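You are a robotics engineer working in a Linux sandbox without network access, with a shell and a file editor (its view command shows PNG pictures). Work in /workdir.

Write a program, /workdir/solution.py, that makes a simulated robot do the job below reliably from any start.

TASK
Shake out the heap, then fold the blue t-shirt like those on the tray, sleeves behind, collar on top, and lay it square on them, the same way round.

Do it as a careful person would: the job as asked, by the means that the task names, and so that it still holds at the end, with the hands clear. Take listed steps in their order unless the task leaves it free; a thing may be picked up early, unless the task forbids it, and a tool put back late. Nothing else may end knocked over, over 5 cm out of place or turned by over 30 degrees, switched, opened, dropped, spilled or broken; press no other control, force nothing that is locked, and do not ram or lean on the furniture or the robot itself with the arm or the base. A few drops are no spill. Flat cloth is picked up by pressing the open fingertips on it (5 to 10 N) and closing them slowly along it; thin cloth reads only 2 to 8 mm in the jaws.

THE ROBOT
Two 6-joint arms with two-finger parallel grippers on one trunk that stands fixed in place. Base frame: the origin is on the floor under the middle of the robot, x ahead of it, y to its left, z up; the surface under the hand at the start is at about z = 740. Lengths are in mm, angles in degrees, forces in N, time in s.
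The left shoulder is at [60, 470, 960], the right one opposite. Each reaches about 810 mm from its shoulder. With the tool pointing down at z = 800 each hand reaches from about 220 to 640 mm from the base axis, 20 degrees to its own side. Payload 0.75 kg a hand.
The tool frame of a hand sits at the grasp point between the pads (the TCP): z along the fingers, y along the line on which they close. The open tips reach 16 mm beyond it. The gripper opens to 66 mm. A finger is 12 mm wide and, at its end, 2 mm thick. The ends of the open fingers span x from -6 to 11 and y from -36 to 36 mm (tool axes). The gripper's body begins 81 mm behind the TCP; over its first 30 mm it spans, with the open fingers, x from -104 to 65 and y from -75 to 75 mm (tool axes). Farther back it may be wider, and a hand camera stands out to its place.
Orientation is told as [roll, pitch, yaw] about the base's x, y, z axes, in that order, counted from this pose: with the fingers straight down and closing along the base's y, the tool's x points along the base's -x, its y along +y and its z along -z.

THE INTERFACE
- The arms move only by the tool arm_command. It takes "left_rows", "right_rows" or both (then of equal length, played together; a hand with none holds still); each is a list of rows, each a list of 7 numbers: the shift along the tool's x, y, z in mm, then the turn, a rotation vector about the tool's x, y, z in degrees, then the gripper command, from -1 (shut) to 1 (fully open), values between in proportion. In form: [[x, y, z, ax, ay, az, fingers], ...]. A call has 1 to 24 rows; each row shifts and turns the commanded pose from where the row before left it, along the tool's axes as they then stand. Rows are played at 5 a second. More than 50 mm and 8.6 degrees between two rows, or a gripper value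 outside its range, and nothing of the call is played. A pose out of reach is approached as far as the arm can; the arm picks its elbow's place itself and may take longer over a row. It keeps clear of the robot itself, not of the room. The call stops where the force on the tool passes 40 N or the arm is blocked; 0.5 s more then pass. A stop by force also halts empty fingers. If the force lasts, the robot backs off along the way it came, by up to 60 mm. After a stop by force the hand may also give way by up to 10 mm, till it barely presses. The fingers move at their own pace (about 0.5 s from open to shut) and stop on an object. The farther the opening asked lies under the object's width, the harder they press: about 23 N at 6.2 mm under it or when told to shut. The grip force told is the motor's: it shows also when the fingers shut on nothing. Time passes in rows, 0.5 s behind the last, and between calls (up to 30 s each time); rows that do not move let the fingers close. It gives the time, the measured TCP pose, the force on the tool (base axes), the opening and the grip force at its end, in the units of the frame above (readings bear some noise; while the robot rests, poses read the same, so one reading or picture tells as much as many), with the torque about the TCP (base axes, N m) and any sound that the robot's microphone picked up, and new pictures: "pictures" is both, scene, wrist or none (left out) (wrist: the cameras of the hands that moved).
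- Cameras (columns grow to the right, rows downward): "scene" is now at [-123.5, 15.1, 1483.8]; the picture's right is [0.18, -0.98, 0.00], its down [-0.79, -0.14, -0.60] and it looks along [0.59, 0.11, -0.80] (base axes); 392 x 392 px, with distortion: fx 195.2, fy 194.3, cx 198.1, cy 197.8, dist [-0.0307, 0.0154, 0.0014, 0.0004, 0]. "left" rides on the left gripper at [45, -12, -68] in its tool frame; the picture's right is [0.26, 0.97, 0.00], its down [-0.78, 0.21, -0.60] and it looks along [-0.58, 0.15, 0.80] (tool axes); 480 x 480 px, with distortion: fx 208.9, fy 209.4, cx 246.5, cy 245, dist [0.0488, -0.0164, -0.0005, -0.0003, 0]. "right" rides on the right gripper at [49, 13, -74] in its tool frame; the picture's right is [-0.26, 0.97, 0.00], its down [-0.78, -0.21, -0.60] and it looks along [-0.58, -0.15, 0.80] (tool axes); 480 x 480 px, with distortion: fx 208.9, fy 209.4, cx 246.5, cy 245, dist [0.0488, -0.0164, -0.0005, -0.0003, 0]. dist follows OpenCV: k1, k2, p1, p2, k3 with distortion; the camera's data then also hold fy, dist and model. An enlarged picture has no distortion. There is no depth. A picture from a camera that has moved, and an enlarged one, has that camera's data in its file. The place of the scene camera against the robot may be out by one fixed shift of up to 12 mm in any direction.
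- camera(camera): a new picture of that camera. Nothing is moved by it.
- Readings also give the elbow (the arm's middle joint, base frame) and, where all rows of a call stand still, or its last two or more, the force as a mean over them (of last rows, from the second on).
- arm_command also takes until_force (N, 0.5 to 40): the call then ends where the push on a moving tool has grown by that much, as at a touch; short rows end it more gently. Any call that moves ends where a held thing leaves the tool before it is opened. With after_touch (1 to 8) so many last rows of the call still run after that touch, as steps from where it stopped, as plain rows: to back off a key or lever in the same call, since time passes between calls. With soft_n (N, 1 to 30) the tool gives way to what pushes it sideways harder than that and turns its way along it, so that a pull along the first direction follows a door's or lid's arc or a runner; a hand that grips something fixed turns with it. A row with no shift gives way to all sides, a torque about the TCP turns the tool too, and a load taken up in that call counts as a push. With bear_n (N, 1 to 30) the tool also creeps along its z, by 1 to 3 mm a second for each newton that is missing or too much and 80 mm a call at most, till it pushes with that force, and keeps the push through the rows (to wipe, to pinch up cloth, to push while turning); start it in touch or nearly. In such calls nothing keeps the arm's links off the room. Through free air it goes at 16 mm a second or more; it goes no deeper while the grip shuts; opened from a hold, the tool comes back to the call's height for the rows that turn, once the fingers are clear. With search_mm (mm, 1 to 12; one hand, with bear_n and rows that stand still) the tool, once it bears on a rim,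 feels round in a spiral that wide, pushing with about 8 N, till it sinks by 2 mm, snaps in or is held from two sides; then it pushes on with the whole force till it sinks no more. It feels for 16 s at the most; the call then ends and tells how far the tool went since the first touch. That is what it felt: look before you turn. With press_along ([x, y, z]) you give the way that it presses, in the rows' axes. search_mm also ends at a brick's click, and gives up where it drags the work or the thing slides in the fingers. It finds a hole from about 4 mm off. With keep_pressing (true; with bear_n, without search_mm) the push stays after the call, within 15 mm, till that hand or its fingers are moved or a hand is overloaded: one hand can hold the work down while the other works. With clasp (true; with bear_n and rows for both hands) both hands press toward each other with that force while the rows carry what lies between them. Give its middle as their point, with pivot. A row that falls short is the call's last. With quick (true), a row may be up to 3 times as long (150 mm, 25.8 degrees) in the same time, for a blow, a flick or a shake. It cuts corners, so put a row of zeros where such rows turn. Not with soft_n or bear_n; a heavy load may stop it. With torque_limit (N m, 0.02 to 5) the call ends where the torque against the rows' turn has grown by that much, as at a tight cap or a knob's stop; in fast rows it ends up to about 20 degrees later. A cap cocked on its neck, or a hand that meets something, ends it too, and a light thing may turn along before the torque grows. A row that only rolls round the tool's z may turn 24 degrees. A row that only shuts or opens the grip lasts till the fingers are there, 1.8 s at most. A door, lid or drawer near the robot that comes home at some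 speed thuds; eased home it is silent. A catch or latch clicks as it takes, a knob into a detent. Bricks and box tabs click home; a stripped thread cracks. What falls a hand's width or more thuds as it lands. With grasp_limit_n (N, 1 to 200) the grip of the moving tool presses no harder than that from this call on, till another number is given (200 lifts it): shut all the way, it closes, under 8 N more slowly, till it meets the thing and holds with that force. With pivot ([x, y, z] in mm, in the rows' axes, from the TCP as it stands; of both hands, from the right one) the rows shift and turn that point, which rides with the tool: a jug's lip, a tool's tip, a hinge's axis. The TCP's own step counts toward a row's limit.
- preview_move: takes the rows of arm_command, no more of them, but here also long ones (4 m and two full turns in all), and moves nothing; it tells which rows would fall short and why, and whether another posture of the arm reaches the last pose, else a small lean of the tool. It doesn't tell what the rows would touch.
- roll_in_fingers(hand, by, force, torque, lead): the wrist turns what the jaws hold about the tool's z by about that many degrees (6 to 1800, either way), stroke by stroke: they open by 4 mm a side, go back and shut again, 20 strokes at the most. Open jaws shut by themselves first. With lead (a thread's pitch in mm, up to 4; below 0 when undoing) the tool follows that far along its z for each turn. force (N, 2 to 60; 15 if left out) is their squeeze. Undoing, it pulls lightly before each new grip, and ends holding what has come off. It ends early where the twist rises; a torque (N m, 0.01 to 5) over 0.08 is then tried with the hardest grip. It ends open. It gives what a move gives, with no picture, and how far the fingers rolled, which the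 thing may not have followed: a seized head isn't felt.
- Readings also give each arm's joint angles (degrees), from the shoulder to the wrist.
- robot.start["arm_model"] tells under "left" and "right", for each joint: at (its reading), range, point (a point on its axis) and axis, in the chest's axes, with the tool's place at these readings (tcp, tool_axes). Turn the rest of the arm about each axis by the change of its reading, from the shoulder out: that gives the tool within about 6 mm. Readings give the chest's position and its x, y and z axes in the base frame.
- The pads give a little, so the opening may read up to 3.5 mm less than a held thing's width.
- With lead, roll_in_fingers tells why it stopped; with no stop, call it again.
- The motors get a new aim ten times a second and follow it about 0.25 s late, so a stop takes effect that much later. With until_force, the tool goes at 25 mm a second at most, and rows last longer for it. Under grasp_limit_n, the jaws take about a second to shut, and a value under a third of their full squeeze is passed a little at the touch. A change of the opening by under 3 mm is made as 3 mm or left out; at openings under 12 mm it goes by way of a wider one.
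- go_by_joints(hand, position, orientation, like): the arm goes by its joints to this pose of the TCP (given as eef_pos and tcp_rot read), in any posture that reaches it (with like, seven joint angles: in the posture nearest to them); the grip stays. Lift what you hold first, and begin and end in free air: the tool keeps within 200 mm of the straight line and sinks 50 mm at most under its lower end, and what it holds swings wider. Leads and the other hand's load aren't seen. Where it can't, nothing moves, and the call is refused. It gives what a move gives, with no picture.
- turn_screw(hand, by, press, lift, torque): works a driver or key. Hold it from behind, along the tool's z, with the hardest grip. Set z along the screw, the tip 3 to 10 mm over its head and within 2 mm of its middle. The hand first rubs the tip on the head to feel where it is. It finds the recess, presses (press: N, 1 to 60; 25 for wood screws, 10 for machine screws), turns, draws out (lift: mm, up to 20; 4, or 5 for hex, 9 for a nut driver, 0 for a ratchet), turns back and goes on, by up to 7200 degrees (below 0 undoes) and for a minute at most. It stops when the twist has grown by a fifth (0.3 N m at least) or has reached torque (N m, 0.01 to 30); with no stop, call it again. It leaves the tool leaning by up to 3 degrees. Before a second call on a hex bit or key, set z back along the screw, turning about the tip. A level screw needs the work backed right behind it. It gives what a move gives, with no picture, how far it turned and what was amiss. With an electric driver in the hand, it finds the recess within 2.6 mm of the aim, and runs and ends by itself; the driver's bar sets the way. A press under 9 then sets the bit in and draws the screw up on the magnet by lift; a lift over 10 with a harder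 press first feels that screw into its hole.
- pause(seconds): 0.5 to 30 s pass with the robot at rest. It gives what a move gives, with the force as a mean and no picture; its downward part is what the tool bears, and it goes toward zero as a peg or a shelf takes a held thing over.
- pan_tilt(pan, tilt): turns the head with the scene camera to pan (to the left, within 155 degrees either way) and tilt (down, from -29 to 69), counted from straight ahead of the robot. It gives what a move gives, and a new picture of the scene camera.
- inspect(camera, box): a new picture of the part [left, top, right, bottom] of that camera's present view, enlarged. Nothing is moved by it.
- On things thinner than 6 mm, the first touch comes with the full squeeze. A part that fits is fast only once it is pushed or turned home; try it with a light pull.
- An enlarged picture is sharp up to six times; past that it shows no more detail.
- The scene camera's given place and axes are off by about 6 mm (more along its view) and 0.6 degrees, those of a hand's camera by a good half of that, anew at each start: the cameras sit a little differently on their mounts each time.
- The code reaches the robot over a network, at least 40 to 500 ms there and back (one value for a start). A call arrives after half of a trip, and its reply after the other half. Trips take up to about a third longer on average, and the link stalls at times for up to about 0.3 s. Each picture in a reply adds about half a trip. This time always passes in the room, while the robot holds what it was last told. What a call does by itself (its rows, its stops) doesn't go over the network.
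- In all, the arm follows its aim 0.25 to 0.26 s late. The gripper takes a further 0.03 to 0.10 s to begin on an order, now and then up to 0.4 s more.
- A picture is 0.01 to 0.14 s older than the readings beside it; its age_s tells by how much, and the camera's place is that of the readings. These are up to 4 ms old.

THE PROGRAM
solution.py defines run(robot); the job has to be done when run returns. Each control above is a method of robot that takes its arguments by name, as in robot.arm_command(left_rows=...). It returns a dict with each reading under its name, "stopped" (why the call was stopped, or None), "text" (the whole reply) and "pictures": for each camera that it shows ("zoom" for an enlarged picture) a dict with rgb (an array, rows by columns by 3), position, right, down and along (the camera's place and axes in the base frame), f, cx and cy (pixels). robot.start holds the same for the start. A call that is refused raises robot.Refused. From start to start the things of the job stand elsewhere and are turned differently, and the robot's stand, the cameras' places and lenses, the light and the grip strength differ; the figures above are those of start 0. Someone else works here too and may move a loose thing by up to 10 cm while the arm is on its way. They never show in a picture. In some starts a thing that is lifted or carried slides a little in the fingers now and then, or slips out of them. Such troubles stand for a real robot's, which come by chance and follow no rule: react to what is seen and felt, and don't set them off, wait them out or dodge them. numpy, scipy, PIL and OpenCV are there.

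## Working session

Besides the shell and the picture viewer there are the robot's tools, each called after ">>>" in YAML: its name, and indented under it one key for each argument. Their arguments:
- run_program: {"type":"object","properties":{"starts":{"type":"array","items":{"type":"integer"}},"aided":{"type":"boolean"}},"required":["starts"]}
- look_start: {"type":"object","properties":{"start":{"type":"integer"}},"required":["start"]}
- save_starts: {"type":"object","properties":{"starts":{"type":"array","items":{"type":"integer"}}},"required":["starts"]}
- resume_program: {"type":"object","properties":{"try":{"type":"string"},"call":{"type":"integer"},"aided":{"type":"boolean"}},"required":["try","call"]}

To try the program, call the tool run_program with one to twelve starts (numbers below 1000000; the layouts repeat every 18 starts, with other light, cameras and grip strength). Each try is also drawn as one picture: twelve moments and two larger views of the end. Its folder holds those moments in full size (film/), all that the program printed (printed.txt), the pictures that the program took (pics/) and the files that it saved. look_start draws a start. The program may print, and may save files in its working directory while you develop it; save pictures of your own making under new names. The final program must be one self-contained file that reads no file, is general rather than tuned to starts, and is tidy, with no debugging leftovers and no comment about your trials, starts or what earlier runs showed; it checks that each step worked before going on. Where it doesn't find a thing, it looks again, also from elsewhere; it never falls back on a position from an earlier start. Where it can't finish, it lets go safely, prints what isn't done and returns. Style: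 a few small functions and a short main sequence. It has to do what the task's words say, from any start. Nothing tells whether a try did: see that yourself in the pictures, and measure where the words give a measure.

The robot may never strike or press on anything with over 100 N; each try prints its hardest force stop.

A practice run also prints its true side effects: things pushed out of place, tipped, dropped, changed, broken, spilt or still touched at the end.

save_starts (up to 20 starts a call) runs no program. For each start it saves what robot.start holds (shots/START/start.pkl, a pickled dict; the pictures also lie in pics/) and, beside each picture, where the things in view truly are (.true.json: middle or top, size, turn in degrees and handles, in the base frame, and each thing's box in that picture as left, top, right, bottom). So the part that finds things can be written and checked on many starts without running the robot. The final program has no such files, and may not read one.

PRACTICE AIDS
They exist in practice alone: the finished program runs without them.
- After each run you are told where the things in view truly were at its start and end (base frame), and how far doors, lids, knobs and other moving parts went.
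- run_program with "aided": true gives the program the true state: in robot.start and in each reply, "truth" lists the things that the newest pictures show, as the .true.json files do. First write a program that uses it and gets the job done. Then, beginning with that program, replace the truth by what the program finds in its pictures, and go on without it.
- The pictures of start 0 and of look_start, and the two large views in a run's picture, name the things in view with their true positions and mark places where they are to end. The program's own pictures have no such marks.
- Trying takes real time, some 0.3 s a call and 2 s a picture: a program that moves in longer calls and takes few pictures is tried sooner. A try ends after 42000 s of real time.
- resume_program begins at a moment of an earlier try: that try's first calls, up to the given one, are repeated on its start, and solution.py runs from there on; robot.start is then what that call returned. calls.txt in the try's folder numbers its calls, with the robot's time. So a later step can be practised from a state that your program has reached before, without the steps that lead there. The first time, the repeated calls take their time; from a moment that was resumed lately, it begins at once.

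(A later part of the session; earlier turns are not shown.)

View /workdir/tmp/a.png

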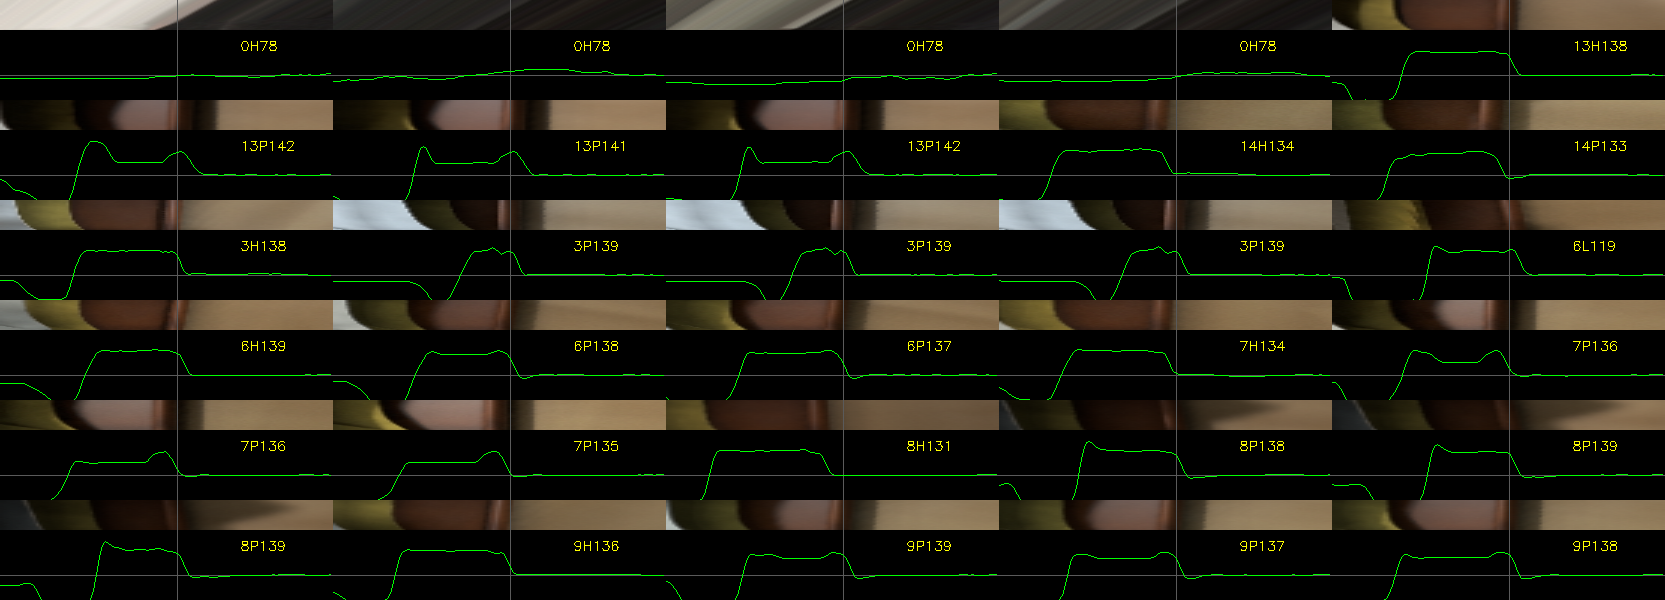

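```bash
cd /workdir && cat dev/base.py
```

```text
"""Shake out the blue t-shirt, fold it like those on the tray and lay it on them."""
import itertools

import cv2
import numpy as np
from scipy import ndimage, optimize
from scipy.spatial.transform import Rotation

HANDS = ("left", "right")
SIDE = {"left": 1, "right": -1}
TABLE = 740.0
FINGERTIP = 16.0                    # from the TCP to the ends of the fingers
WRIST = 216.0                       # from the wrist joint to the ends of the fingers
UPPER_ARM, FOREARM = 306.0, 300.0
DECK_X, DECK_Z = 182.0, 860.0       # front edge and top of the plate that the arms stand on
FINGERS_DOWN = np.diag([-1.0, 1.0, -1.0])
# Balls that enclose a gripper: x, y, z from the fingertips in tool axes, and radius.
GRIPPER = np.array([[0, 48, -112, 32], [0, -48, -112, 32], [0, 0, -115, 40], [-100, 0, -130, 40],
                    [47, 0, -87, 22], [0, 0, -170, 40], [0, 0, -220, 45], [0, 0, -45, 35]], float)
MAP_CORNER, MAP_CELL, MAP_SHAPE = np.array([150.0, -760.0]), 2.0, (420, 680)
MAP = np.moveaxis(np.indices(MAP_SHAPE), 0, -1) * MAP_CELL + MAP_CORNER


class Setback(Exception):
    """A step did not work out."""


class Unseen(Setback):
    """Something does not show in the picture."""


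def vec(*values):
    return np.array(values, float)


def unit(v):
    return v / (np.linalg.norm(v, axis=-1, keepdims=True) + 1e-9)


def heading(v):
    return np.degrees(np.arctan2(v[1], v[0]))


def toward(angle):
    return vec(np.cos(np.radians(angle)), np.sin(np.radians(angle)))


def wrap(angle, period=360):
    return (angle + period / 2) % period - period / 2


def above(xy, height):
    return vec(xy[0], xy[1], TABLE + height)


# ---------------------------------------------------------------- arm geometry

def shoulder(hand):
    return vec(60, 470 * SIDE[hand], 960)


def bearing(hand, point):
    return heading(point[:2] - shoulder(hand)[:2])


def tool(yaw, lean=0.0):
    """Fingers down and closing across yaw, their tips swung toward yaw by lean."""
    return Rotation.from_euler("ZY", [yaw, -lean], degrees=True).as_matrix() @ FINGERS_DOWN


def strain(hand, tip, fingers):
    """How far beyond its comfortable range the arm would be (below 0: within it), and the wrist's bend."""
    wrist = tip - WRIST * fingers - shoulder(hand)
    span = np.linalg.norm(wrist, axis=-1)
    rise = np.arcsin(wrist[..., 2] / span)
    spread = np.arccos(np.minimum(span / (UPPER_ARM + FOREARM), 1))
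    out, up, forearm = np.sum(unit(wrist[..., :2]) * fingers[..., :2], -1), fingers[..., 2], rise - spread
    bend = np.degrees(np.arctan2(out * np.sin(forearm) - up * np.cos(forearm), out * np.cos(forearm) + up * np.sin(forearm)))
    return np.max([span - 582, 3 * (13 - np.degrees(rise + spread)), bend - 116, 2 * (20 - bend)], 0), bend


def eased(hand, tip, axes):
    """The tool's axes, with the fingers swung away from the shoulder as far as it takes to reach tip."""
    hinge = vec(*toward(bearing(hand, tip) - 90), 0)
    options = Rotation.from_rotvec(np.outer(np.arange(0, 90, 0.5), hinge), degrees=True).as_matrix() @ axes
    return options[np.argmin(np.maximum(strain(hand, tip, options[:, :, 2])[0], 0))]


def balls(tip, axes):
    return tip + GRIPPER[:, :3] @ axes.T


def stances(hand, tip, closing=None, best_lean=5):
    """Ways (cost, yaw, lean) to set both fingertips down at tip, best closing along that heading."""
    out, straight = [], bearing(hand, tip)
    for swing, lean in itertools.product(range(-140, 141, 10), range(-35, 66, 5)):
        axes = tool(straight + swing, lean)
        excess, bend = strain(hand, tip, axes[:, 2])
        if excess > 0 or (swing and bend < 25) or abs(swing) + abs(lean) > 160:
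            continue
        centres = balls(tip, axes)
        off_deck = np.hypot(np.maximum(centres[:, 0] - DECK_X, 0), np.maximum(centres[:, 2] - DECK_Z - 60, 0))
        if np.all(off_deck > GRIPPER[:, 3] + 4):
            askew = 0 if closing is None else wrap(straight + swing + 90 - closing, 180)
            out.append((askew ** 2 + 0.3 * (lean - best_lean) ** 2 + 0.02 * swing ** 2, straight + swing, lean))
    return sorted(out)


def choose_stances(spots):
    """A (yaw, lean) for each hand at its (tip, closing), such that the grippers keep apart."""
    options = {hand: stances(hand, *spot) for hand, spot in spots.items()}
    if not all(options.values()):
        raise Setback("the cloth lies out of reach")
    if len(options) == 1:
        return {hand: ways[0][1:] for hand, ways in options.items()}
    a, b = (np.array([balls(spots[hand][0], tool(*way[1:])) for way in options[hand]]) for hand in HANDS)
    gaps = np.linalg.norm(a[:, None, :, None] - b[None, :, None], axis=-1) - GRIPPER[:, 3, None] - GRIPPER[:, 3]
    cost = np.add.outer(*([way[0] for way in options[hand]] for hand in HANDS))
    cost[gaps.min((2, 3)) < 22] = np.inf
    if np.isinf(cost.min()):
        raise Setback("the hands would be in each other's way")
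    return {hand: options[hand][i][1:] for hand, i in zip(HANDS, np.unravel_index(cost.argmin(), cost.shape))}


# ---------------------------------------------------------------- the robot

class Rig:
    """Moves the fingertips to places as the scene camera sees them."""

    def __init__(self, robot):
        self.robot, self.reply = robot, robot.start
        self.bias = {hand: np.zeros(3) for hand in HANDS}
        self.aim = {hand: self.measured(hand) for hand in HANDS}
        self.jaws = {hand: 66.0 if self.opening(hand) > 30 else 0.0 for hand in HANDS}
        self.stance = {}
        self.last_held = np.zeros((2, 2))
        self.camera_shift = np.zeros(3)
        self.head = self.wood = None
        self.pans = itertools.cycle([-8, -28, 10])

    def measured(self, hand):
        axes = Rotation.from_euler("xyz", self.reply[hand + "_tcp_rot"], degrees=True).as_matrix() @ FINGERS_DOWN
        return self.reply[hand + "_eef_pos"] + FINGERTIP * axes[:, 2] + self.bias[hand], axes

    def opening(self, hand):
        return self.reply[hand + "_opening"]

    def tip(self, hand):
        return self.aim[hand][0]

    def play(self, paths, **options):
        """Send one row for each (tip, axes, jaws) in the hands' paths."""
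        for first in range(0, len(next(iter(paths.values()))), 24):
            parts = {hand: [self.aim[hand], *path[first:first + 24]] for hand, path in paths.items()}
            rows = {hand + "_rows": [row(a, b) for a, b in zip(part, part[1:])] for hand, part in parts.items()}
            self.reply = self.robot.arm_command(**rows, **options)
            for hand, part in parts.items():
                self.aim[hand], self.jaws[hand] = part[-1][:2], part[-1][2]
            missed = max(np.linalg.norm(self.measured(hand)[0] - self.tip(hand)) for hand in paths)
            failed = self.reply["stopped"] or ("out of reach" in self.reply["text"] and missed > 35 and "out of reach")
            if failed or "bear_n" in options:
                self.aim.update({hand: self.measured(hand) for hand in paths})
            if failed:
                raise Setback(f"a move was cut short ({failed})")

    def line(self, hand, start, goal, rows):
        turn = Rotation.from_matrix(start[1].T @ eased(hand, *goal[:2])).as_rotvec()
        path = []
        for share in np.arange(1, rows + 1) / rows:
            tip = start[0] + share * (goal[0] - start[0])
            axes = eased(hand, tip, start[1] @ Rotation.from_rotvec(share * turn).as_matrix())
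            path.append((tip, axes, goal[2] if len(goal) > 2 else start[2]))
        return path

    def move(self, *waypoints, speed=220, rest=0, **options):
        """Go through waypoints, each a dict of hand: (tip, axes) or (tip, axes, jaws), at speed mm/s."""
        paths = {hand: [(*self.aim[hand], self.jaws[hand])] for hand in waypoints[0]}
        most = 3 if options.get("quick") else 1
        for waypoint in waypoints:
            way = max(np.linalg.norm(goal[0] - paths[hand][-1][0]) for hand, goal in waypoint.items())
            for rows in range(max(1, int(np.ceil(way * 5 / speed))), 80):
                legs = {hand: self.line(hand, paths[hand][-1], goal, rows) for hand, goal in waypoint.items()}
                if all(row_size(a, b) < most for hand, leg in legs.items() for a, b in zip(paths[hand][-1:] + leg, leg)):
                    break
            for hand, leg in legs.items():
                paths[hand] += leg
        self.play({hand: path[1:] + path[-1:] * rest for hand, path in paths.items()}, **options)

    def set_jaws(self, hands, widths, **options):
        self.play({hand: [(*self.aim[hand], width) for width in widths] for hand in hands}, **options)

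    def zoom(self, centre, radius):
        """An enlarged scene picture of what lies within radius of centre."""
        half = self.head["f"] * radius / ((centre - self.head["position"]) @ self.head["along"])
        middle = np.clip(project(self.head, centre + self.camera_shift), half, len(self.head["rgb"]) - 1 - half)
        box = [int(round(v)) for v in (*(middle - half), *(middle + half))]
        picture = dict(self.robot.inspect(camera="scene", box=box)["pictures"]["zoom"])
        picture["position"] = picture["position"] - self.camera_shift
        return picture


def row(a, b):
    """The row that leads from pose a to pose b."""
    shift = a[1].T @ (b[0] - a[0] - FINGERTIP * (b[1][:, 2] - a[1][:, 2]))
    turn = Rotation.from_matrix(a[1].T @ b[1]).as_rotvec(degrees=True)
    return [*shift.tolist(), *turn.tolist(), float(b[2]) / 33 - 1]


def row_size(a, b):
    """The step from pose a to pose b, as a share of what one row may hold."""
    step = row(a, b)
    return max(np.linalg.norm(step[:3]) / 49.5, np.linalg.norm(step[3:6]) / 8.5)


# ---------------------------------------------------------------- pictures

def project(picture, points):
    rays = points - picture["position"]
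    flat = np.stack([rays @ picture["right"], rays @ picture["down"]], -1) / (rays @ picture["along"])[..., None]
    return vec(picture["cx"], picture["cy"]) + picture["f"] * flat


def unproject(picture, pixels, level, axis=2):
    """Where the pixels' rays meet the plane on which that coordinate equals level."""
    flat = (pixels - vec(picture["cx"], picture["cy"])) / picture["f"]
    rays = picture["along"] + flat[..., :1] * picture["right"] + flat[..., 1:] * picture["down"]
    return picture["position"] + rays * (level - picture["position"][axis]) / rays[..., axis, None]


def tones(picture, wood):
    """Log red, green and blue of each pixel against the table's, which takes out the light's colour."""
    return np.moveaxis(np.log((cv2.GaussianBlur(picture["rgb"].astype(np.float32), (0, 0), 0.8) + 4) / (wood + 4)), 2, 0)


def blue_cloth(picture, wood):
    red, _, blue = tones(picture, wood)
    sure = ndimage.binary_opening((blue - red > 0.8) & (blue > -0.9), iterations=1)
    return ndimage.binary_dilation(sure, iterations=2) & (blue - red > 0.58)


def largest(mask):
    labels, count = ndimage.label(mask)
    if not count:
        return mask
    return ndimage.binary_fill_holes(labels == 1 + np.argmax(np.bincount(labels.ravel())[1:]))


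def hull(mask):
    outline = cv2.convexHull(np.argwhere(mask)[:, ::-1].astype(np.int32))
    return cv2.fillConvexPoly(np.zeros(mask.shape, np.uint8), outline, 1) > 0


def from_above(picture, mask, height):
    """A mask of the picture, laid out on the table's map at that height."""
    pixels = project(picture, np.dstack([MAP, np.full(MAP_SHAPE, TABLE + height)])).astype(np.float32)
    return cv2.remap(mask.astype(np.float32), pixels[..., 0], pixels[..., 1], cv2.INTER_LINEAR) > 0.5


class Frame:
    """Flat coordinates: s along a heading from an origin, t to the left of it."""

    def __init__(self, x, y, angle):
        self.origin, self.angle, self.pose = vec(x, y), angle, vec(x, y, angle)
        self.axes = np.array([toward(angle), toward(angle + 90)])

    def at(self, s, t):
        return self.origin + vec(s, t) @ self.axes

    def place(self, points):
        return self.origin + points @ self.axes

    def local(self, points):
        return (points - self.origin) @ self.axes.T


class Patch:
    """A region of the table's map."""

    def __init__(self, mask):
        self.cells = np.argwhere(mask) * MAP_CELL + MAP_CORNER
        self.area = len(self.cells) * MAP_CELL ** 2
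        self.centre = self.cells.mean(0)
        rim = max(cv2.findContours(mask.astype(np.uint8), cv2.RETR_EXTERNAL, cv2.CHAIN_APPROX_NONE)[0], key=len)
        self.rim = rim[:, 0, ::-1] * MAP_CELL + MAP_CORNER
        inner, outer = (cv2.distanceTransform(m.astype(np.uint8), cv2.DIST_L2, 5) for m in (mask, ~mask))
        self.depths = (inner - outer) * MAP_CELL

    def depth(self, points):
        """How far inside the region the points lie; below 0 outside."""
        return ndimage.map_coordinates(self.depths, ((np.atleast_2d(points) - MAP_CORNER) / MAP_CELL).T, order=1, mode="nearest")

    def inside(self, point, radius):
        """The middle of what lies within radius of a point of the rim."""
        return self.cells[np.linalg.norm(self.cells - point, axis=1) < radius].mean(0)

    def corners(self):
        """The rim's outward corners, each with the share of its surroundings that the region covers."""
        before, after = unit(np.roll(self.rim, 9, 0) - self.rim), unit(np.roll(self.rim, -9, 0) - self.rim)
        sharp = np.degrees(np.arccos(np.clip(-np.sum(before * after, 1), -1, 1)))
        sharp[self.depth(self.rim + 8 * unit(before + after)) < 0] = 0
        sharp = ndimage.gaussian_filter1d(sharp, 1, mode="wrap")
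        peaks = (sharp == ndimage.maximum_filter1d(sharp, 21, mode="wrap")) & (sharp > 25)
        return [(point, np.sum(np.linalg.norm(self.cells - point, axis=1) < 35) * MAP_CELL ** 2 / (np.pi * 35 ** 2))
                for point in self.rim[peaks]]


def edge_points(*corners):
    """Points every 10 mm along a line through corners (s, t), and their mirror images."""
    legs = [np.linspace(a, b, int(np.linalg.norm(np.subtract(a, b)) / 10) + 1) for a, b in zip(corners, corners[1:])]
    return np.vstack(legs + [leg * (1, -1) for leg in legs])


def match(patch, frame, points, slack=10):
    """The share of the frame's points that lie on the patch's rim."""
    return float(np.mean(np.exp(-(patch.depth(frame.place(points)) / slack) ** 2)))


def best_frame(score, poses):
    """The frame with the highest score(frame, slack), sought from each of the poses."""
    def refine(pose, slack):
        start = np.vstack([pose, pose + np.diag([slack, slack, slack / 4])])
        return optimize.minimize(lambda p: -score(Frame(*p), slack), pose, method="Nelder-Mead",
                                 options={"initial_simplex": start, "xatol": 0.5, "fatol": 0.005}).x

    return max((Frame(*refine(refine(pose, 30), 12)) for pose in poses), key=lambda frame: score(frame, 12))


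# ---------------------------------------------------------------- finding the shirt and the tray

HALF_WIDTH = 162.0
HEM = edge_points((0, 5), (0, HALF_WIDTH - 15))
SIDES = edge_points((15, HALF_WIDTH), (170, HALF_WIDTH))
BODY = edge_points((30, 130), (160, 130), (160, 0), (30, 0), (30, 130))
HALF_FOLD = np.vstack([HEM, edge_points((8, HALF_WIDTH), (20, HALF_WIDTH))])
TRAY_RIM = edge_points((-138, 5), (-138, 116), (138, 116), (138, 5))
PILE_EDGE = np.vstack([edge_points((-115, 5), (-115, 85)), edge_points((-100, 96), (80, 96)), edge_points((100, 85), (114, 55))])
PILE_LENGTH, PILE_WIDTH, PILE_HEIGHT = 229.0, 189.0, 47.0


def sun_within(picture, wood, region, height):
    """The middle of the sun that is printed on a shirt's front, if it shows in that region of the map."""
    red, _, blue = tones(picture, wood)
    sun = largest(ndimage.binary_opening(region & from_above(picture, (blue - red < -0.35) & (red > -0.2), height), iterations=2))
    return Patch(sun).centre if sun.sum() * MAP_CELL ** 2 > 500 else None


def look(rig, height=5):
    """The blue shirt's patch on the table's map, with the place of its sun."""
    for radius in (380, 620):
        picture = rig.zoom(above((480, 40), height), radius)
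        mask = largest(from_above(picture, blue_cloth(picture, rig.wood), height))
        if mask.sum() * MAP_CELL ** 2 > 10000:
            shirt = Patch(mask)
            shirt.sun = sun_within(picture, rig.wood, hull(mask), height)
            return shirt
    raise Unseen("the blue t-shirt is not in view")


def look_at_pile(rig, pile):
    """All blue cloth that shows on and around the pile, with the place of its sun."""
    height = PILE_HEIGHT + 18
    picture = rig.zoom(above(pile.origin, height), 230)
    mask = from_above(picture, blue_cloth(picture, rig.wood), height) & (np.linalg.norm(MAP - pile.origin, axis=-1) < 230)
    mask = ndimage.binary_opening(mask, iterations=2)
    if mask.sum() * MAP_CELL ** 2 < 10000:
        raise Setback("the t-shirt does not lie on the pile")
    shirt = Patch(mask)
    shirt.sun = sun_within(picture, rig.wood, hull(mask), height)
    return shirt


def find_hem(shirt):
    """The frame at the middle of the hem, s toward the collar, that best explains the outline."""
    def score(frame, slack):
        overhang = np.mean(np.minimum(shirt.depth(frame.place(BODY)), 0))
        return match(shirt, frame, HEM, slack) + match(shirt, frame, SIDES, slack) + overhang / 10

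    outline = cv2.approxPolyDP(cv2.convexHull(shirt.rim.astype(np.float32)), 12, True)[:, 0].astype(float)
    poses = []
    for a, b in zip(outline, np.roll(outline, 1, 0)):
        angle = heading(b - a) + 90
        poses.append(vec(*(a + b) / 2, wrap(angle + 180 * (toward(angle) @ (shirt.centre - a) < 0))))
    return best_frame(score, poses)


def find_half_fold(shirt):
    """The frame at the middle of the fold across the shirt, s toward the collar."""
    start = Frame(*shirt.sun, HALF_PLACE.angle)
    fold = best_frame(lambda frame, slack: match(shirt, frame, HEM, slack), [vec(*start.at(-85, 0), start.angle)])
    right, left = sides_at(shirt, fold, 14)
    return Frame(*fold.at(0, np.median([(right + left) / 2, *(fold.local(shirt.sun)[1] + vec(-3, 3))])), fold.angle)


def sides_at(shirt, frame, s):
    cells = frame.local(shirt.cells)
    across = cells[np.abs(cells[:, 0] - s) < 6, 1]
    return (across.min(), across.max()) if len(across) else (0.0, 0.0)


def collar_at(shirt, frame):
    cells = frame.local(shirt.cells)
    return cells[np.abs(cells[:, 1]) < 80, 0].max(initial=0)


def tray_edge(picture, wood):
    """The pixels at which the dark brown tray borders on the table."""
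    red, green, blue = tones(picture, wood)
    brown = ndimage.binary_opening((red - green > 0.17) & (green < -0.75) & (green - blue < 0.45))
    table = ndimage.binary_opening((np.abs(red - green) < 0.15) & (np.abs(green - blue) < 0.3), iterations=2)
    return brown & ndimage.binary_dilation(table, iterations=4)


def find_tray(rig, expected=None):
    """The frame at the tray's middle, s toward the collars of the shirts on it."""
    centre, radius = (vec(450, -400), 380) if expected is None else (expected.origin, 310)
    picture = rig.zoom(above(centre, 0), radius)
    edge = from_above(picture, tray_edge(picture, rig.wood), 6)
    if not edge.any():
        raise Unseen("the tray is not in view")
    patch, steps = Patch(edge), range(185 - radius, radius - 184, 25)
    angles = range(-90, 90, 15) if expected is None else expected.angle + np.arange(-30, 31, 15)
    poses = sorted((vec(*centre + (x, y), angle) for x, y, angle in itertools.product(steps, steps, angles)),
                   key=lambda pose: -match(patch, Frame(*pose), TRAY_RIM, 20))
    tray = best_frame(lambda frame, slack: match(patch, frame, TRAY_RIM, slack), poses[:6])
    if match(patch, tray, TRAY_RIM) < 0.25:
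        raise Unseen("the tray is not in view")
    if expected is not None:
        return tray
    sun = sun_within(picture, rig.wood, np.linalg.norm(MAP - tray.origin, axis=-1) < 85, PILE_HEIGHT)
    if sun is None:
        raise Unseen("the shirts on the tray are not in view")
    return Frame(*tray.origin, wrap(tray.angle + 180 * (tray.local(sun)[0] > 0)))


def find_rim(rig, rim):
    """Where along the frame's s axis the right hand's camera sees the tray end and the table begin."""
    picture = rig.robot.inspect(camera="right", box=[106, 40, 386, 320])["pictures"]["zoom"]
    across, along = np.arange(-55, 56), np.arange(0, 40, 2)
    points = above(rim.origin, 3) + across[:, None, None] * vec(*rim.axes[0], 0) + along[:, None] * rig.aim["right"][1][:, 0]
    pixels = project(picture, points - rig.bias["right"]).astype(np.float32)
    colours = cv2.remap(picture["rgb"], pixels[..., 0], pixels[..., 1], cv2.INTER_LINEAR, borderMode=cv2.BORDER_REPLICATE)
    lightness = np.median(np.log(colours + 12.0) @ (-1.5, 2.5, 0), 1)
    rise = ndimage.correlate1d(lightness, np.sign(np.arange(-10, 11)) / 10, mode="nearest")
    if rise.max() < 0.4 or abs(across[rise.argmax()]) > 40:
        raise Setback("the tray's rim is not under the fingers")
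    return across[rise.argmax()]


def find_pile(rig, tray):
    """The frame at the middle of the top shirt on the tray."""
    picture = rig.zoom(above(tray.origin, 0), 240)
    red, _, blue = tones(picture, rig.wood)
    pale = from_above(picture, (blue - red > 0.2) & (blue > -0.7), PILE_HEIGHT - 6) & np.all(np.abs(tray.local(MAP)) < (160, 135), -1)
    pale = largest(ndimage.binary_opening(pale, iterations=2))
    if pale.sum() * MAP_CELL ** 2 < 0.6 * PILE_LENGTH * PILE_WIDTH:
        raise Unseen("the shirts on the tray are not in view")
    patch = Patch(pale)
    return best_frame(lambda frame, slack: match(patch, frame, PILE_EDGE, slack), [tray.pose])


# ---------------------------------------------------------------- basic moves

def park(rig, hands=HANDS):
    rig.move({hand: (vec(320, 480 * SIDE[hand], 1050), tool(0), 66) for hand in hands}, speed=400, quick=True)


def sight(rig, hand):
    """How far from their reading the camera sees the shut fingertips."""
    tip, axes = rig.measured(hand)
    picture = rig.zoom(tip, 90)
    red, green, blue = tones(picture, rig.wood)
    dark = largest((np.maximum(green, blue) < -0.55) & (red < green + 0.05))
    seen = unproject(picture, np.argwhere(dark)[:, ::-1], tip[2]) - tip
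    seen = seen[np.linalg.norm(seen, axis=1) < 40]
    if not len(seen):
        raise Unseen("the fingertips are not in view")
    along = seen @ unit(unproject(picture, project(picture, tip + 10 * axes[:, 2]), tip[2]) - tip)
    return seen[along > along.max() - 2].mean(0)


def calibrate(rig):
    """Aim the head, learn the table's colour, and see where the camera puts each hand's fingertips."""
    rig.head = rig.robot.pan_tilt(pan=next(rig.pans), tilt=50)["pictures"]["scene"]
    spots = np.array([above(xy, 0) for xy in itertools.product(range(300, 700, 20), range(-250, 350, 20))])
    columns, rows = np.clip(np.round(project(rig.head, spots)), 0, len(rig.head["rgb"]) - 1).astype(int).T
    colours = rig.head["rgb"][rows, columns]
    rig.wood = np.median(colours[colours[:, 0] >= 0.9 * colours[:, 2]], 0)
    rig.move({hand: (vec(470, 135 * SIDE[hand], 925), tool(12 * SIDE[hand]), 0) for hand in HANDS}, rest=2)
    offsets = {hand: sight(rig, hand) for hand in HANDS}
    common = np.mean(list(offsets.values()), 0)
    rig.camera_shift += common
    for hand in HANDS:
        rig.bias[hand] += offsets[hand] - common
        rig.aim[hand] = (rig.tip(hand) + offsets[hand] - common, rig.aim[hand][1])
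    park(rig)


def pinch(rig, spots, jaws=40, level=0):
    """Press the open fingertips on the cloth at each hand's (place, closing heading) and shut them."""
    chosen = choose_stances({hand: (above(xy, level), *wishes) for hand, (xy, *wishes) in spots.items()})
    rig.stance.update(chosen)

    def poses(height):
        return {hand: (above(spots[hand][0], level + height), tool(*way), jaws) for hand, way in chosen.items()}

    rig.move(poses(130), speed=400, quick=True)
    rig.move(poses(40), poses(8), speed=160)
    rig.set_jaws(spots, [jaws] * 3, bear_n=6)
    try:
        rig.set_jaws(spots, [jaws * 0.65, 14, 0], bear_n=6)
    except Setback:                 # a ridge that gives way between the pads ends the call as if it had slipped out
        rig.set_jaws(spots, [8, 0], bear_n=6)
    if any(rig.opening(hand) < 1.8 for hand in spots):
        let_go(rig, list(spots), jaws)
        raise Setback("a pinch caught too little cloth")


def let_go(rig, hands=HANDS, jaws=30):
    rig.stance = {hand: way for hand, way in rig.stance.items() if hand not in hands}
    rig.set_jaws(hands, [jaws])
    rig.move({hand: (rig.tip(hand) - 45 * rig.aim[hand][1][:, 2], rig.aim[hand][1]) for hand in hands},
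             {hand: (rig.tip(hand) - 60 * rig.aim[hand][1][:, 2] + vec(0, 0, 70), rig.aim[hand][1]) for hand in hands})
    park(rig, hands)


class Hold:
    """Cloth held in the hands that have pinched it."""

    def __init__(self, rig):
        tips = [rig.tip(hand)[:2] for hand in HANDS if hand in rig.stance]
        self.rig, self.gap = rig, np.linalg.norm(tips[0] - tips[-1])
        self.start = Frame(*np.mean(tips, 0), wrap(heading(tips[0] - tips[-1]) - 90))
        self.stance = {hand: (yaw - self.start.angle, lean) for hand, (yaw, lean) in rig.stance.items()}
        self.trim = {hand: np.zeros(3) for hand in HANDS}

    def at(self, frame, s, height, roll=0):
        """Poses to the left and right of the frame's s axis, the fingertips swung along it by roll."""
        swing = Rotation.from_rotvec(vec(*frame.axes[1], 0) * -roll, degrees=True).as_matrix()
        return {hand: (above(frame.at(s, SIDE[hand] * self.gap / 2), height) + self.trim[hand],
                       swing @ tool(yaw + frame.angle, lean)) for hand, (yaw, lean) in self.stance.items()}

    def go(self, frame, *points, **options):
        self.rig.move(*[self.at(frame, *point) for point in points], **options)
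        if min(self.rig.opening(hand) for hand in self.stance) < 0.6:
            raise Setback("the cloth slipped out of the fingers")

    def learn_sag(self):
        """From now on aim beyond each place by as much as the soft arms fall short at present."""
        self.trim = {hand: np.clip(self.rig.tip(hand) - self.rig.measured(hand)[0], -25, 25) for hand in HANDS}

    def shake(self, frame, s, height):
        self.go(frame, *[(s + 35, height - 45), (s - 35, height + 25)] * 3, (s, height), speed=700, quick=True, rest=2)

    def stretch(self, frame, s, height, most):
        while self.gap < most:
            self.gap += 30
            self.go(frame, (s, height))
            reached = np.linalg.norm(self.rig.measured("left")[0] - self.rig.measured("right")[0])
            if self.gap - reached > 16:
                self.gap = reached - 15
                return
```

```bash
cd /workdir && cat dev/steps.py
```

```text
# ---------------------------------------------------------------- the tray

COLLAR_END, LEFT_SIDE = vec(133, 0), vec(0, 111)    # where the tray's rim is taken


def rim_pose(tray, spot, height, outward=0.0):
    """The right hand astride the tray's rim, leaning away from the pile."""
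    out = tray.angle + heading(spot)
    tilt = Rotation.from_rotvec(22 * vec(*toward(out + 90), 0), degrees=True).as_matrix()
    tip = above(tray.place(spot) + (outward + 0.4 * max(height - 12, 0)) * toward(out), height)
    return tip, tilt @ tool(tray.angle + 90 - heading(spot))


def rim_in_reach(tray, spot):
    tip, axes = rim_pose(tray, spot, 5)
    return eased("right", tip, axes)[:, 2] @ axes[:, 2] > np.cos(np.radians(10))


def close_to(a, b, distance, angle):
    return np.linalg.norm(a.origin - b.origin) < distance and abs(wrap(a.angle - b.angle)) < angle


class Tray:
    """The tray with the pile, which the right hand slides to where both hands reach it, and back."""

    def __init__(self, rig):
        self.rig = rig
        self.frame = self.home = None
        self.away = False

    def locate(self):
        self.frame = find_tray(self.rig, self.frame)
        if not self.away:
            self.home = self.frame
        return self.frame

    def take_rim(self, spot):
        """Pinch the rim without touching the pile. Gives the offset from the seen rim to the fingertips."""
        rig, tray = self.rig, self.frame
        rig.move({"right": (*rim_pose(tray, spot, 150, -15), 28)}, speed=400, quick=True)
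        rig.move({"right": rim_pose(tray, spot, 70, 15)}, rest=2)
        outward = find_rim(rig, Frame(*tray.place(spot), tray.angle + heading(spot))) - 2
        if not close_to(self.locate(), tray, 20, 8):
            raise Setback("the tray has been moved")
        rig.move({"right": rim_pose(tray, spot, 55, outward + 3)}, {"right": rim_pose(tray, spot, 30, outward + 3)}, speed=80, rest=1)
        (low, axes), lag = rim_pose(tray, spot, 10, outward), rig.tip("right") - rig.measured("right")[0]
        rig.move({"right": (low + lag * (1, 1, 0), axes)}, speed=50)
        rig.set_jaws(["right"], [28] * 5, bear_n=5)
        self.away = True
        rig.set_jaws(["right"], [0])
        if not 4 < rig.opening("right") < 10:
            raise Setback("the fingers missed the tray's rim")
        return rig.tip("right") + vec(0, 0, 1) - rim_pose(tray, spot, 0)[0]

    def steer(self, goal, spot, distance, angle):
        way = np.linspace(self.frame.pose, goal.pose, 9)[1:]
        offset = self.take_rim(spot)
        for _ in range(3):
            poses = [rim_pose(Frame(*pose), spot, 0) for pose in way]
            try:
                self.rig.move(*[{"right": (tip + offset, axes)} for tip, axes in poses], speed=90)
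            finally:
                self.frame = Frame(*way[np.argmin([np.linalg.norm(tip + offset - self.rig.tip("right")) +
                                                   100 * np.linalg.norm(axes - self.rig.aim["right"][1]) for tip, axes in poses])])
            if close_to(self.locate(), goal, distance, angle):
                return
            way = [way[-1] + np.clip(goal.pose - self.frame.pose, (-30, -30, -12), (30, 30, 12))]

    def slide(self, goal, spot, distance=20, angle=12):
        """Bring the tray within distance and angle of goal."""
        for _ in range(4):
            if close_to(self.locate(), goal, distance, angle):
                return
            try:
                self.steer(goal, spot, distance / 2, angle / 2)
            except Setback as setback:
                print("Trying again:", setback)
            let_go(self.rig, ["right"], 16)
        if not close_to(self.locate(), goal, 1.5 * distance, 1.5 * angle):
            raise Setback("the tray could not be slid into place")

    def near_home(self):
        """The place nearest to the tray's own where the hand has room at the collar end."""
        places = (Frame(*self.home.pose + (-back, back / 3, 0)) for back in range(0, 400, 10))
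        return next(place for place in places if rim_in_reach(place, COLLAR_END))

    def fetch(self):
        if not rim_in_reach(self.locate(), COLLAR_END):
            self.slide(Frame(*self.near_home().pose - (30, 0, 0)), LEFT_SIDE, 25, 20)
        self.slide(TRAY_PLACE, COLLAR_END, 16, 5)

    def put_back(self):
        if self.away:
            self.slide(self.near_home(), COLLAR_END)
            self.slide(self.home, LEFT_SIDE, 24, 15)
            self.away = False
        return True


# ---------------------------------------------------------------- the steps

AHEAD = Frame(0, 15, 0)             # along which the shirt is shaken out and spread
ASIDE = Frame(440, -30, -85)        # where the hem is laid down for the hands to change corners
HALF_PLACE = Frame(433, 222, -72)   # where the fold across the shirt is laid down
TRAY_PLACE = Frame(475, -200, -72)  # where both hands reach the pile
BULGE = 8.0                         # by which the thick sides of a folded shirt seem to stand out


def in_reach(points):
    return all(stances(hand, above(point, 0)) for hand, point in zip(HANDS, points))


def far_corners(rig, shirt):
    """Two sharp corners far apart, other than the two that the hands let go of last."""
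    def doubt(point, cover):
        turned_away = unit(point - shirt.inside(point, 35)) @ unit(point - rig.head["position"][:2])
        return 400 * max(cover, 0.32) + 90 * max(turned_away, 0) ** 2

    corners = [(shirt.inside(point, 28), doubt(point, cover)) for point, cover in shirt.corners()]
    pairs = [(np.linalg.norm(a - b) + 0.6 * (a[1] - b[1]) - da - db, a, b)
             for (a, da), (b, db) in itertools.permutations(corners, 2) if a[1] > b[1]]
    for _, *points in sorted(pairs, key=lambda pair: -pair[0]):
        if np.linalg.norm(points - rig.last_held, axis=1).max() > 120 and in_reach(points):
            return points
    raise Setback("no two corners of the t-shirt are in reach")


def lay_by_corners(rig, shirt):
    """Take the heap by two far corners, shake it out and lay it down toward the robot."""
    points = far_corners(rig, shirt)
    pinch(rig, {hand: (point, bearing(hand, point) + 90) for hand, point in zip(HANDS, points)}, jaws=50)
    hold = Hold(rig)
    hold.go(hold.start, (10, 120))
    hold.gap, hold.stance = np.clip(hold.gap, 290, 500), {"left": (-70, 0), "right": (70, 0)}
    hold.go(AHEAD, (520, 420))
    hold.stretch(AHEAD, 520, 420, 560)
    hold.shake(AHEAD, 520, 420)
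    hold.go(AHEAD, (690, 400), speed=300, quick=True)
    hold.go(AHEAD, (690, 350), (350, 25), (300, 10), speed=200)
    rig.last_held = np.array([rig.tip(hand)[:2] for hand in HANDS])
    let_go(rig)


def hem_grips(shirt, hem, side):
    """Where to pinch the hem's corners, the left hand on that side (1 or -1) of the hem's frame."""
    spots = {}
    for hand in HANDS:
        t = side * SIDE[hand]
        corner = shirt.rim[np.argmin(np.linalg.norm(shirt.rim - hem.at(-15, t * (HALF_WIDTH + 15)), axis=1))]
        spots[hand] = (corner + vec(15, -18 * t) @ hem.axes, hem.angle + 90 - 25 * SIDE[hand])
    return spots if spots["left"][0][1] - spots["right"][0][1] > -90 and in_reach([spot for spot, _ in spots.values()]) else None


def lift_by_hem(rig, spots):
    pinch(rig, spots)
    hold = Hold(rig)
    hold.gap = min(hold.gap, 285)
    if abs(hold.start.angle) > 45:
        hold.go(Frame(480, 15, hold.start.angle * 0.7), (0, 130))
    hold.stance = {"left": (-25, 15), "right": (25, 15)}
    hold.go(AHEAD, (500, 200), (480, 520))
    hold.shake(AHEAD, 480, 520)
    return hold


def lay_by_hem(rig, spots):
    """Take the shirt by its hem, shake it and spread it with the collar away from the robot."""
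    hold = lift_by_hem(rig, spots)
    hold.go(AHEAD, (725, 490), speed=300, quick=True, rest=2)
    hold.go(AHEAD, (735, 430), (715, 370), (660, 300), (360, 28), (279, 10), speed=200)
    let_go(rig)


def lay_aside(rig, spots):
    """Take the shirt by its hem and lay it down sideways, so that either hand reaches either corner."""
    hold = lift_by_hem(rig, spots)
    hold.go(Frame(470, 80, ASIDE.angle / 2), (0, 500))
    hold.stance = {"left": (30, 10), "right": (90, 0)}
    hold.go(ASIDE, (-245, 480), (-275, 400), rest=2)
    hold.go(ASIDE, (-290, 320), (-40, 28), (0, 10), speed=200)
    let_go(rig)


def fold_in_half(rig, shirt, hem):
    """Lift the spread shirt by both sides and lay its upper half down on its lower half."""
    s = collar_at(shirt, hem) - PILE_LENGTH - 6
    right, left = sides_at(shirt, hem, s - 25)
    pinch(rig, {"left": (hem.at(s, left - 18), hem.angle), "right": (hem.at(s, right + 18), hem.angle)})
    hold = Hold(rig)
    hold.gap += 8
    hold.go(hold.start, (30, 120))
    hold.go(Frame(510, 10, HALF_PLACE.angle / 2), (0, 310))
    hold.go(HALF_PLACE, (240, 300), (265, 270), speed=150, rest=2)
    hold.go(HALF_PLACE, (265, 225), (35, 25), (0, 10), speed=180)
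    let_go(rig)


def lift_by_side(rig, shirt, fold):
    """Lift the halved shirt along the line of its right side fold."""
    top = collar_at(shirt, fold)
    pinch(rig, {"left": (fold.at(24, -98), fold.angle + 90, 40), "right": (fold.at(top - 75, -100), fold.angle + 90, -30)}, jaws=48)
    hold = Hold(rig)
    hold.gap += 8
    hold.go(hold.start, (35, 130), (70, 400))
    return hold


def lay_on_pile(hold, pile, shift, farther, turn):
    """Let the hanging left side down on the pile, then draw the front back over it and over the right side."""
    back = Frame(*pile.at(shift - 19, -PILE_WIDTH / 2), pile.angle + 94)
    across = Frame(*back.at(farther, 2 * -turn), pile.angle + 91 + turn)
    top = PILE_HEIGHT
    hold.go(across, (45, top + 375), speed=180, rest=3)
    hold.learn_sag()
    hold.go(across, (50, top + 330), (215, top + 165), speed=130)
    hold.learn_sag()
    hold.go(back, (125, top + 135, 12), (80, top + 72, 24), (35, top + 24, 30), speed=110)
    hold.learn_sag()
    hold.go(back, (6, top + 14, 30), speed=60)
    return back


def misfit(shirt, pile):
    """How far the shirt is seen beyond the pile: at its fold end, at its collar, and along its left side."""
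    along = pile.local(shirt.cells)[:, 0]
    left = vec(*[sides_at(shirt, pile, s)[1] for s in range(-90, 51, 35)]) - PILE_WIDTH / 2 - BULGE
    return -along.min() - PILE_LENGTH / 2, along.max() - PILE_LENGTH / 2, left


def fold_onto_pile(rig, tray):
    """Fold both sides behind the halved shirt while laying it on the pile, and lift it again until it lies square."""
    tray.fetch()
    place, pile = tray.frame, find_pile(rig, tray.frame)
    shirt = look(rig, 8)
    hold = lift_by_side(rig, shirt, find_half_fold(shirt))
    correction = np.zeros(3)
    for limit in (13, 16, 19, 22):
        back = lay_on_pile(hold, pile, *correction)
        fold_end, collar, left = misfit(look_at_pile(rig, pile), pile)
        if fold_end + collar > 24 or not close_to(tray.locate(), place, 18, 6):
            break
        if max(abs(fold_end), abs(collar), *np.abs(left)) < limit and np.ptp(left) < limit + 5:
            let_go(rig, jaws=20)
            return pile
        correction += np.clip([(fold_end - collar) / 2, -1.5 * left.mean(), 0.5 * (left[0] - left[-1])], (-20, -30, -12), (20, 30, 12))
        hold.go(back, (60, PILE_HEIGHT + 110, 15), (110, PILE_HEIGHT + 230), (70, PILE_HEIGHT + 375))
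    raise Setback("the t-shirt does not come to lie square on the pile")


def lies_square(rig, pile):
    shirt = look_at_pile(rig, pile)
    fold_end, collar, left = misfit(shirt, pile)
    right = -pile.local(shirt.cells)[:, 1].min() - PILE_WIDTH / 2 - BULGE
    return shirt.sun is not None and max(abs(fold_end), abs(collar), abs(right), abs(pile.local(shirt.sun)[1]), *np.abs(left)) < 25


def take_off(rig, shirt, tray):
    """Pinch a shirt that lies askew on the tray, clear of the pile's edges."""
    beyond = np.max(np.abs(tray.local(shirt.cells)) - (PILE_LENGTH / 2, PILE_WIDTH / 2), 1)
    best = np.argmax(np.minimum(np.abs(beyond - 10), 2 * shirt.depth(shirt.cells)))
    spot = shirt.cells[best]
    pinch(rig, {"left" if spot[1] > 0 else "right": (spot,)}, level=(PILE_HEIGHT + 10) * (beyond[best] < 0))


def put_down(rig):
    """Shake out whatever cloth a hand still holds, lay it at length on the table, and clear the hands."""
    held = sorted((hand for hand in rig.stance if rig.jaws[hand] < 1 and rig.opening(hand) > 0.6), key=rig.opening)[-1:]
    empty = [hand for hand in HANDS if hand not in held and rig.jaws[hand] < 66]
    if empty:
        let_go(rig, empty)
    if held:
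        hold = Hold(rig)
        hold.go(hold.start, (0, max(380, rig.tip(held[0])[2] - TABLE)))
        hold.stance = {held[0]: (-45 * SIDE[held[0]], 0)}
        hold.go(AHEAD, (470, 560))
        hold.shake(AHEAD, 470, 560)
        hold.go(Frame(300, 190, -28), (370, 480), (40, 30), (0, 12))
        rig.last_held = np.zeros((2, 2))
        let_go(rig, held)


def lies_halved(shirt):
    if shirt.sun is None:
        return False
    fold = find_half_fold(shirt)
    return match(shirt, fold, HEM) > 0.6 and abs(collar_at(shirt, fold) - PILE_LENGTH - 6) < 20 and close_to(fold, HALF_PLACE, 120, 25)


def shows_hem(shirt, hem):
    return min(match(shirt, hem, HEM, 13), match(shirt, hem, SIDES, 13)) > 0.52 and collar_at(shirt, hem) > 262


def lies_spread(shirt, hem):
    return shirt.sun is not None and abs(wrap(hem.angle)) < 25 and collar_at(shirt, hem) > 360 and shirt.area > 115000


def next_step(rig, tray):
    """Look how the shirt lies and do what comes next. True once it lies square on the pile."""
    shirt = look(rig)
    if lies_halved(shirt):
        return lies_square(rig, fold_onto_pile(rig, tray))
    if np.all(np.abs(tray.locate().local(shirt.cells)) < (125, 100), 1).sum() > 500:
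        take_off(rig, shirt, tray.frame)
        return False
    if tray.away:
        tray.put_back()
        return False
    hem = find_hem(shirt)
    side = -1 if shirt.sun is None else 1
    if shows_hem(shirt, hem) and lies_spread(shirt, hem):
        fold_in_half(rig, shirt, hem)
    elif shows_hem(shirt, hem) and hem_grips(shirt, hem, side):
        lay_by_hem(rig, hem_grips(shirt, hem, side))
    elif shows_hem(shirt, hem) and hem_grips(shirt, hem, -side):
        lay_aside(rig, hem_grips(shirt, hem, -side))
    else:
        lay_by_corners(rig, shirt)
    return False


def persist(rig, step, tries):
    """Repeat a step, each time with free hands and the head aimed, until it gives True."""
    for _ in range(tries):
        try:
            put_down(rig)
            if rig.head is None:
                calibrate(rig)
            if step():
                return True
        except (Setback, rig.robot.Refused) as setback:
            print("Trying again:", setback)
            if isinstance(setback, Unseen):
                rig.head = None
    return False


def run(robot):
    rig = Rig(robot)
    tray = Tray(rig)
    if not persist(rig, lambda: next_step(rig, tray), 40):
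        print("Not done: the blue t-shirt does not lie folded on the pile.")
    if not persist(rig, tray.put_back, 4):
        print("Not done: the tray is not back in its place.")
```

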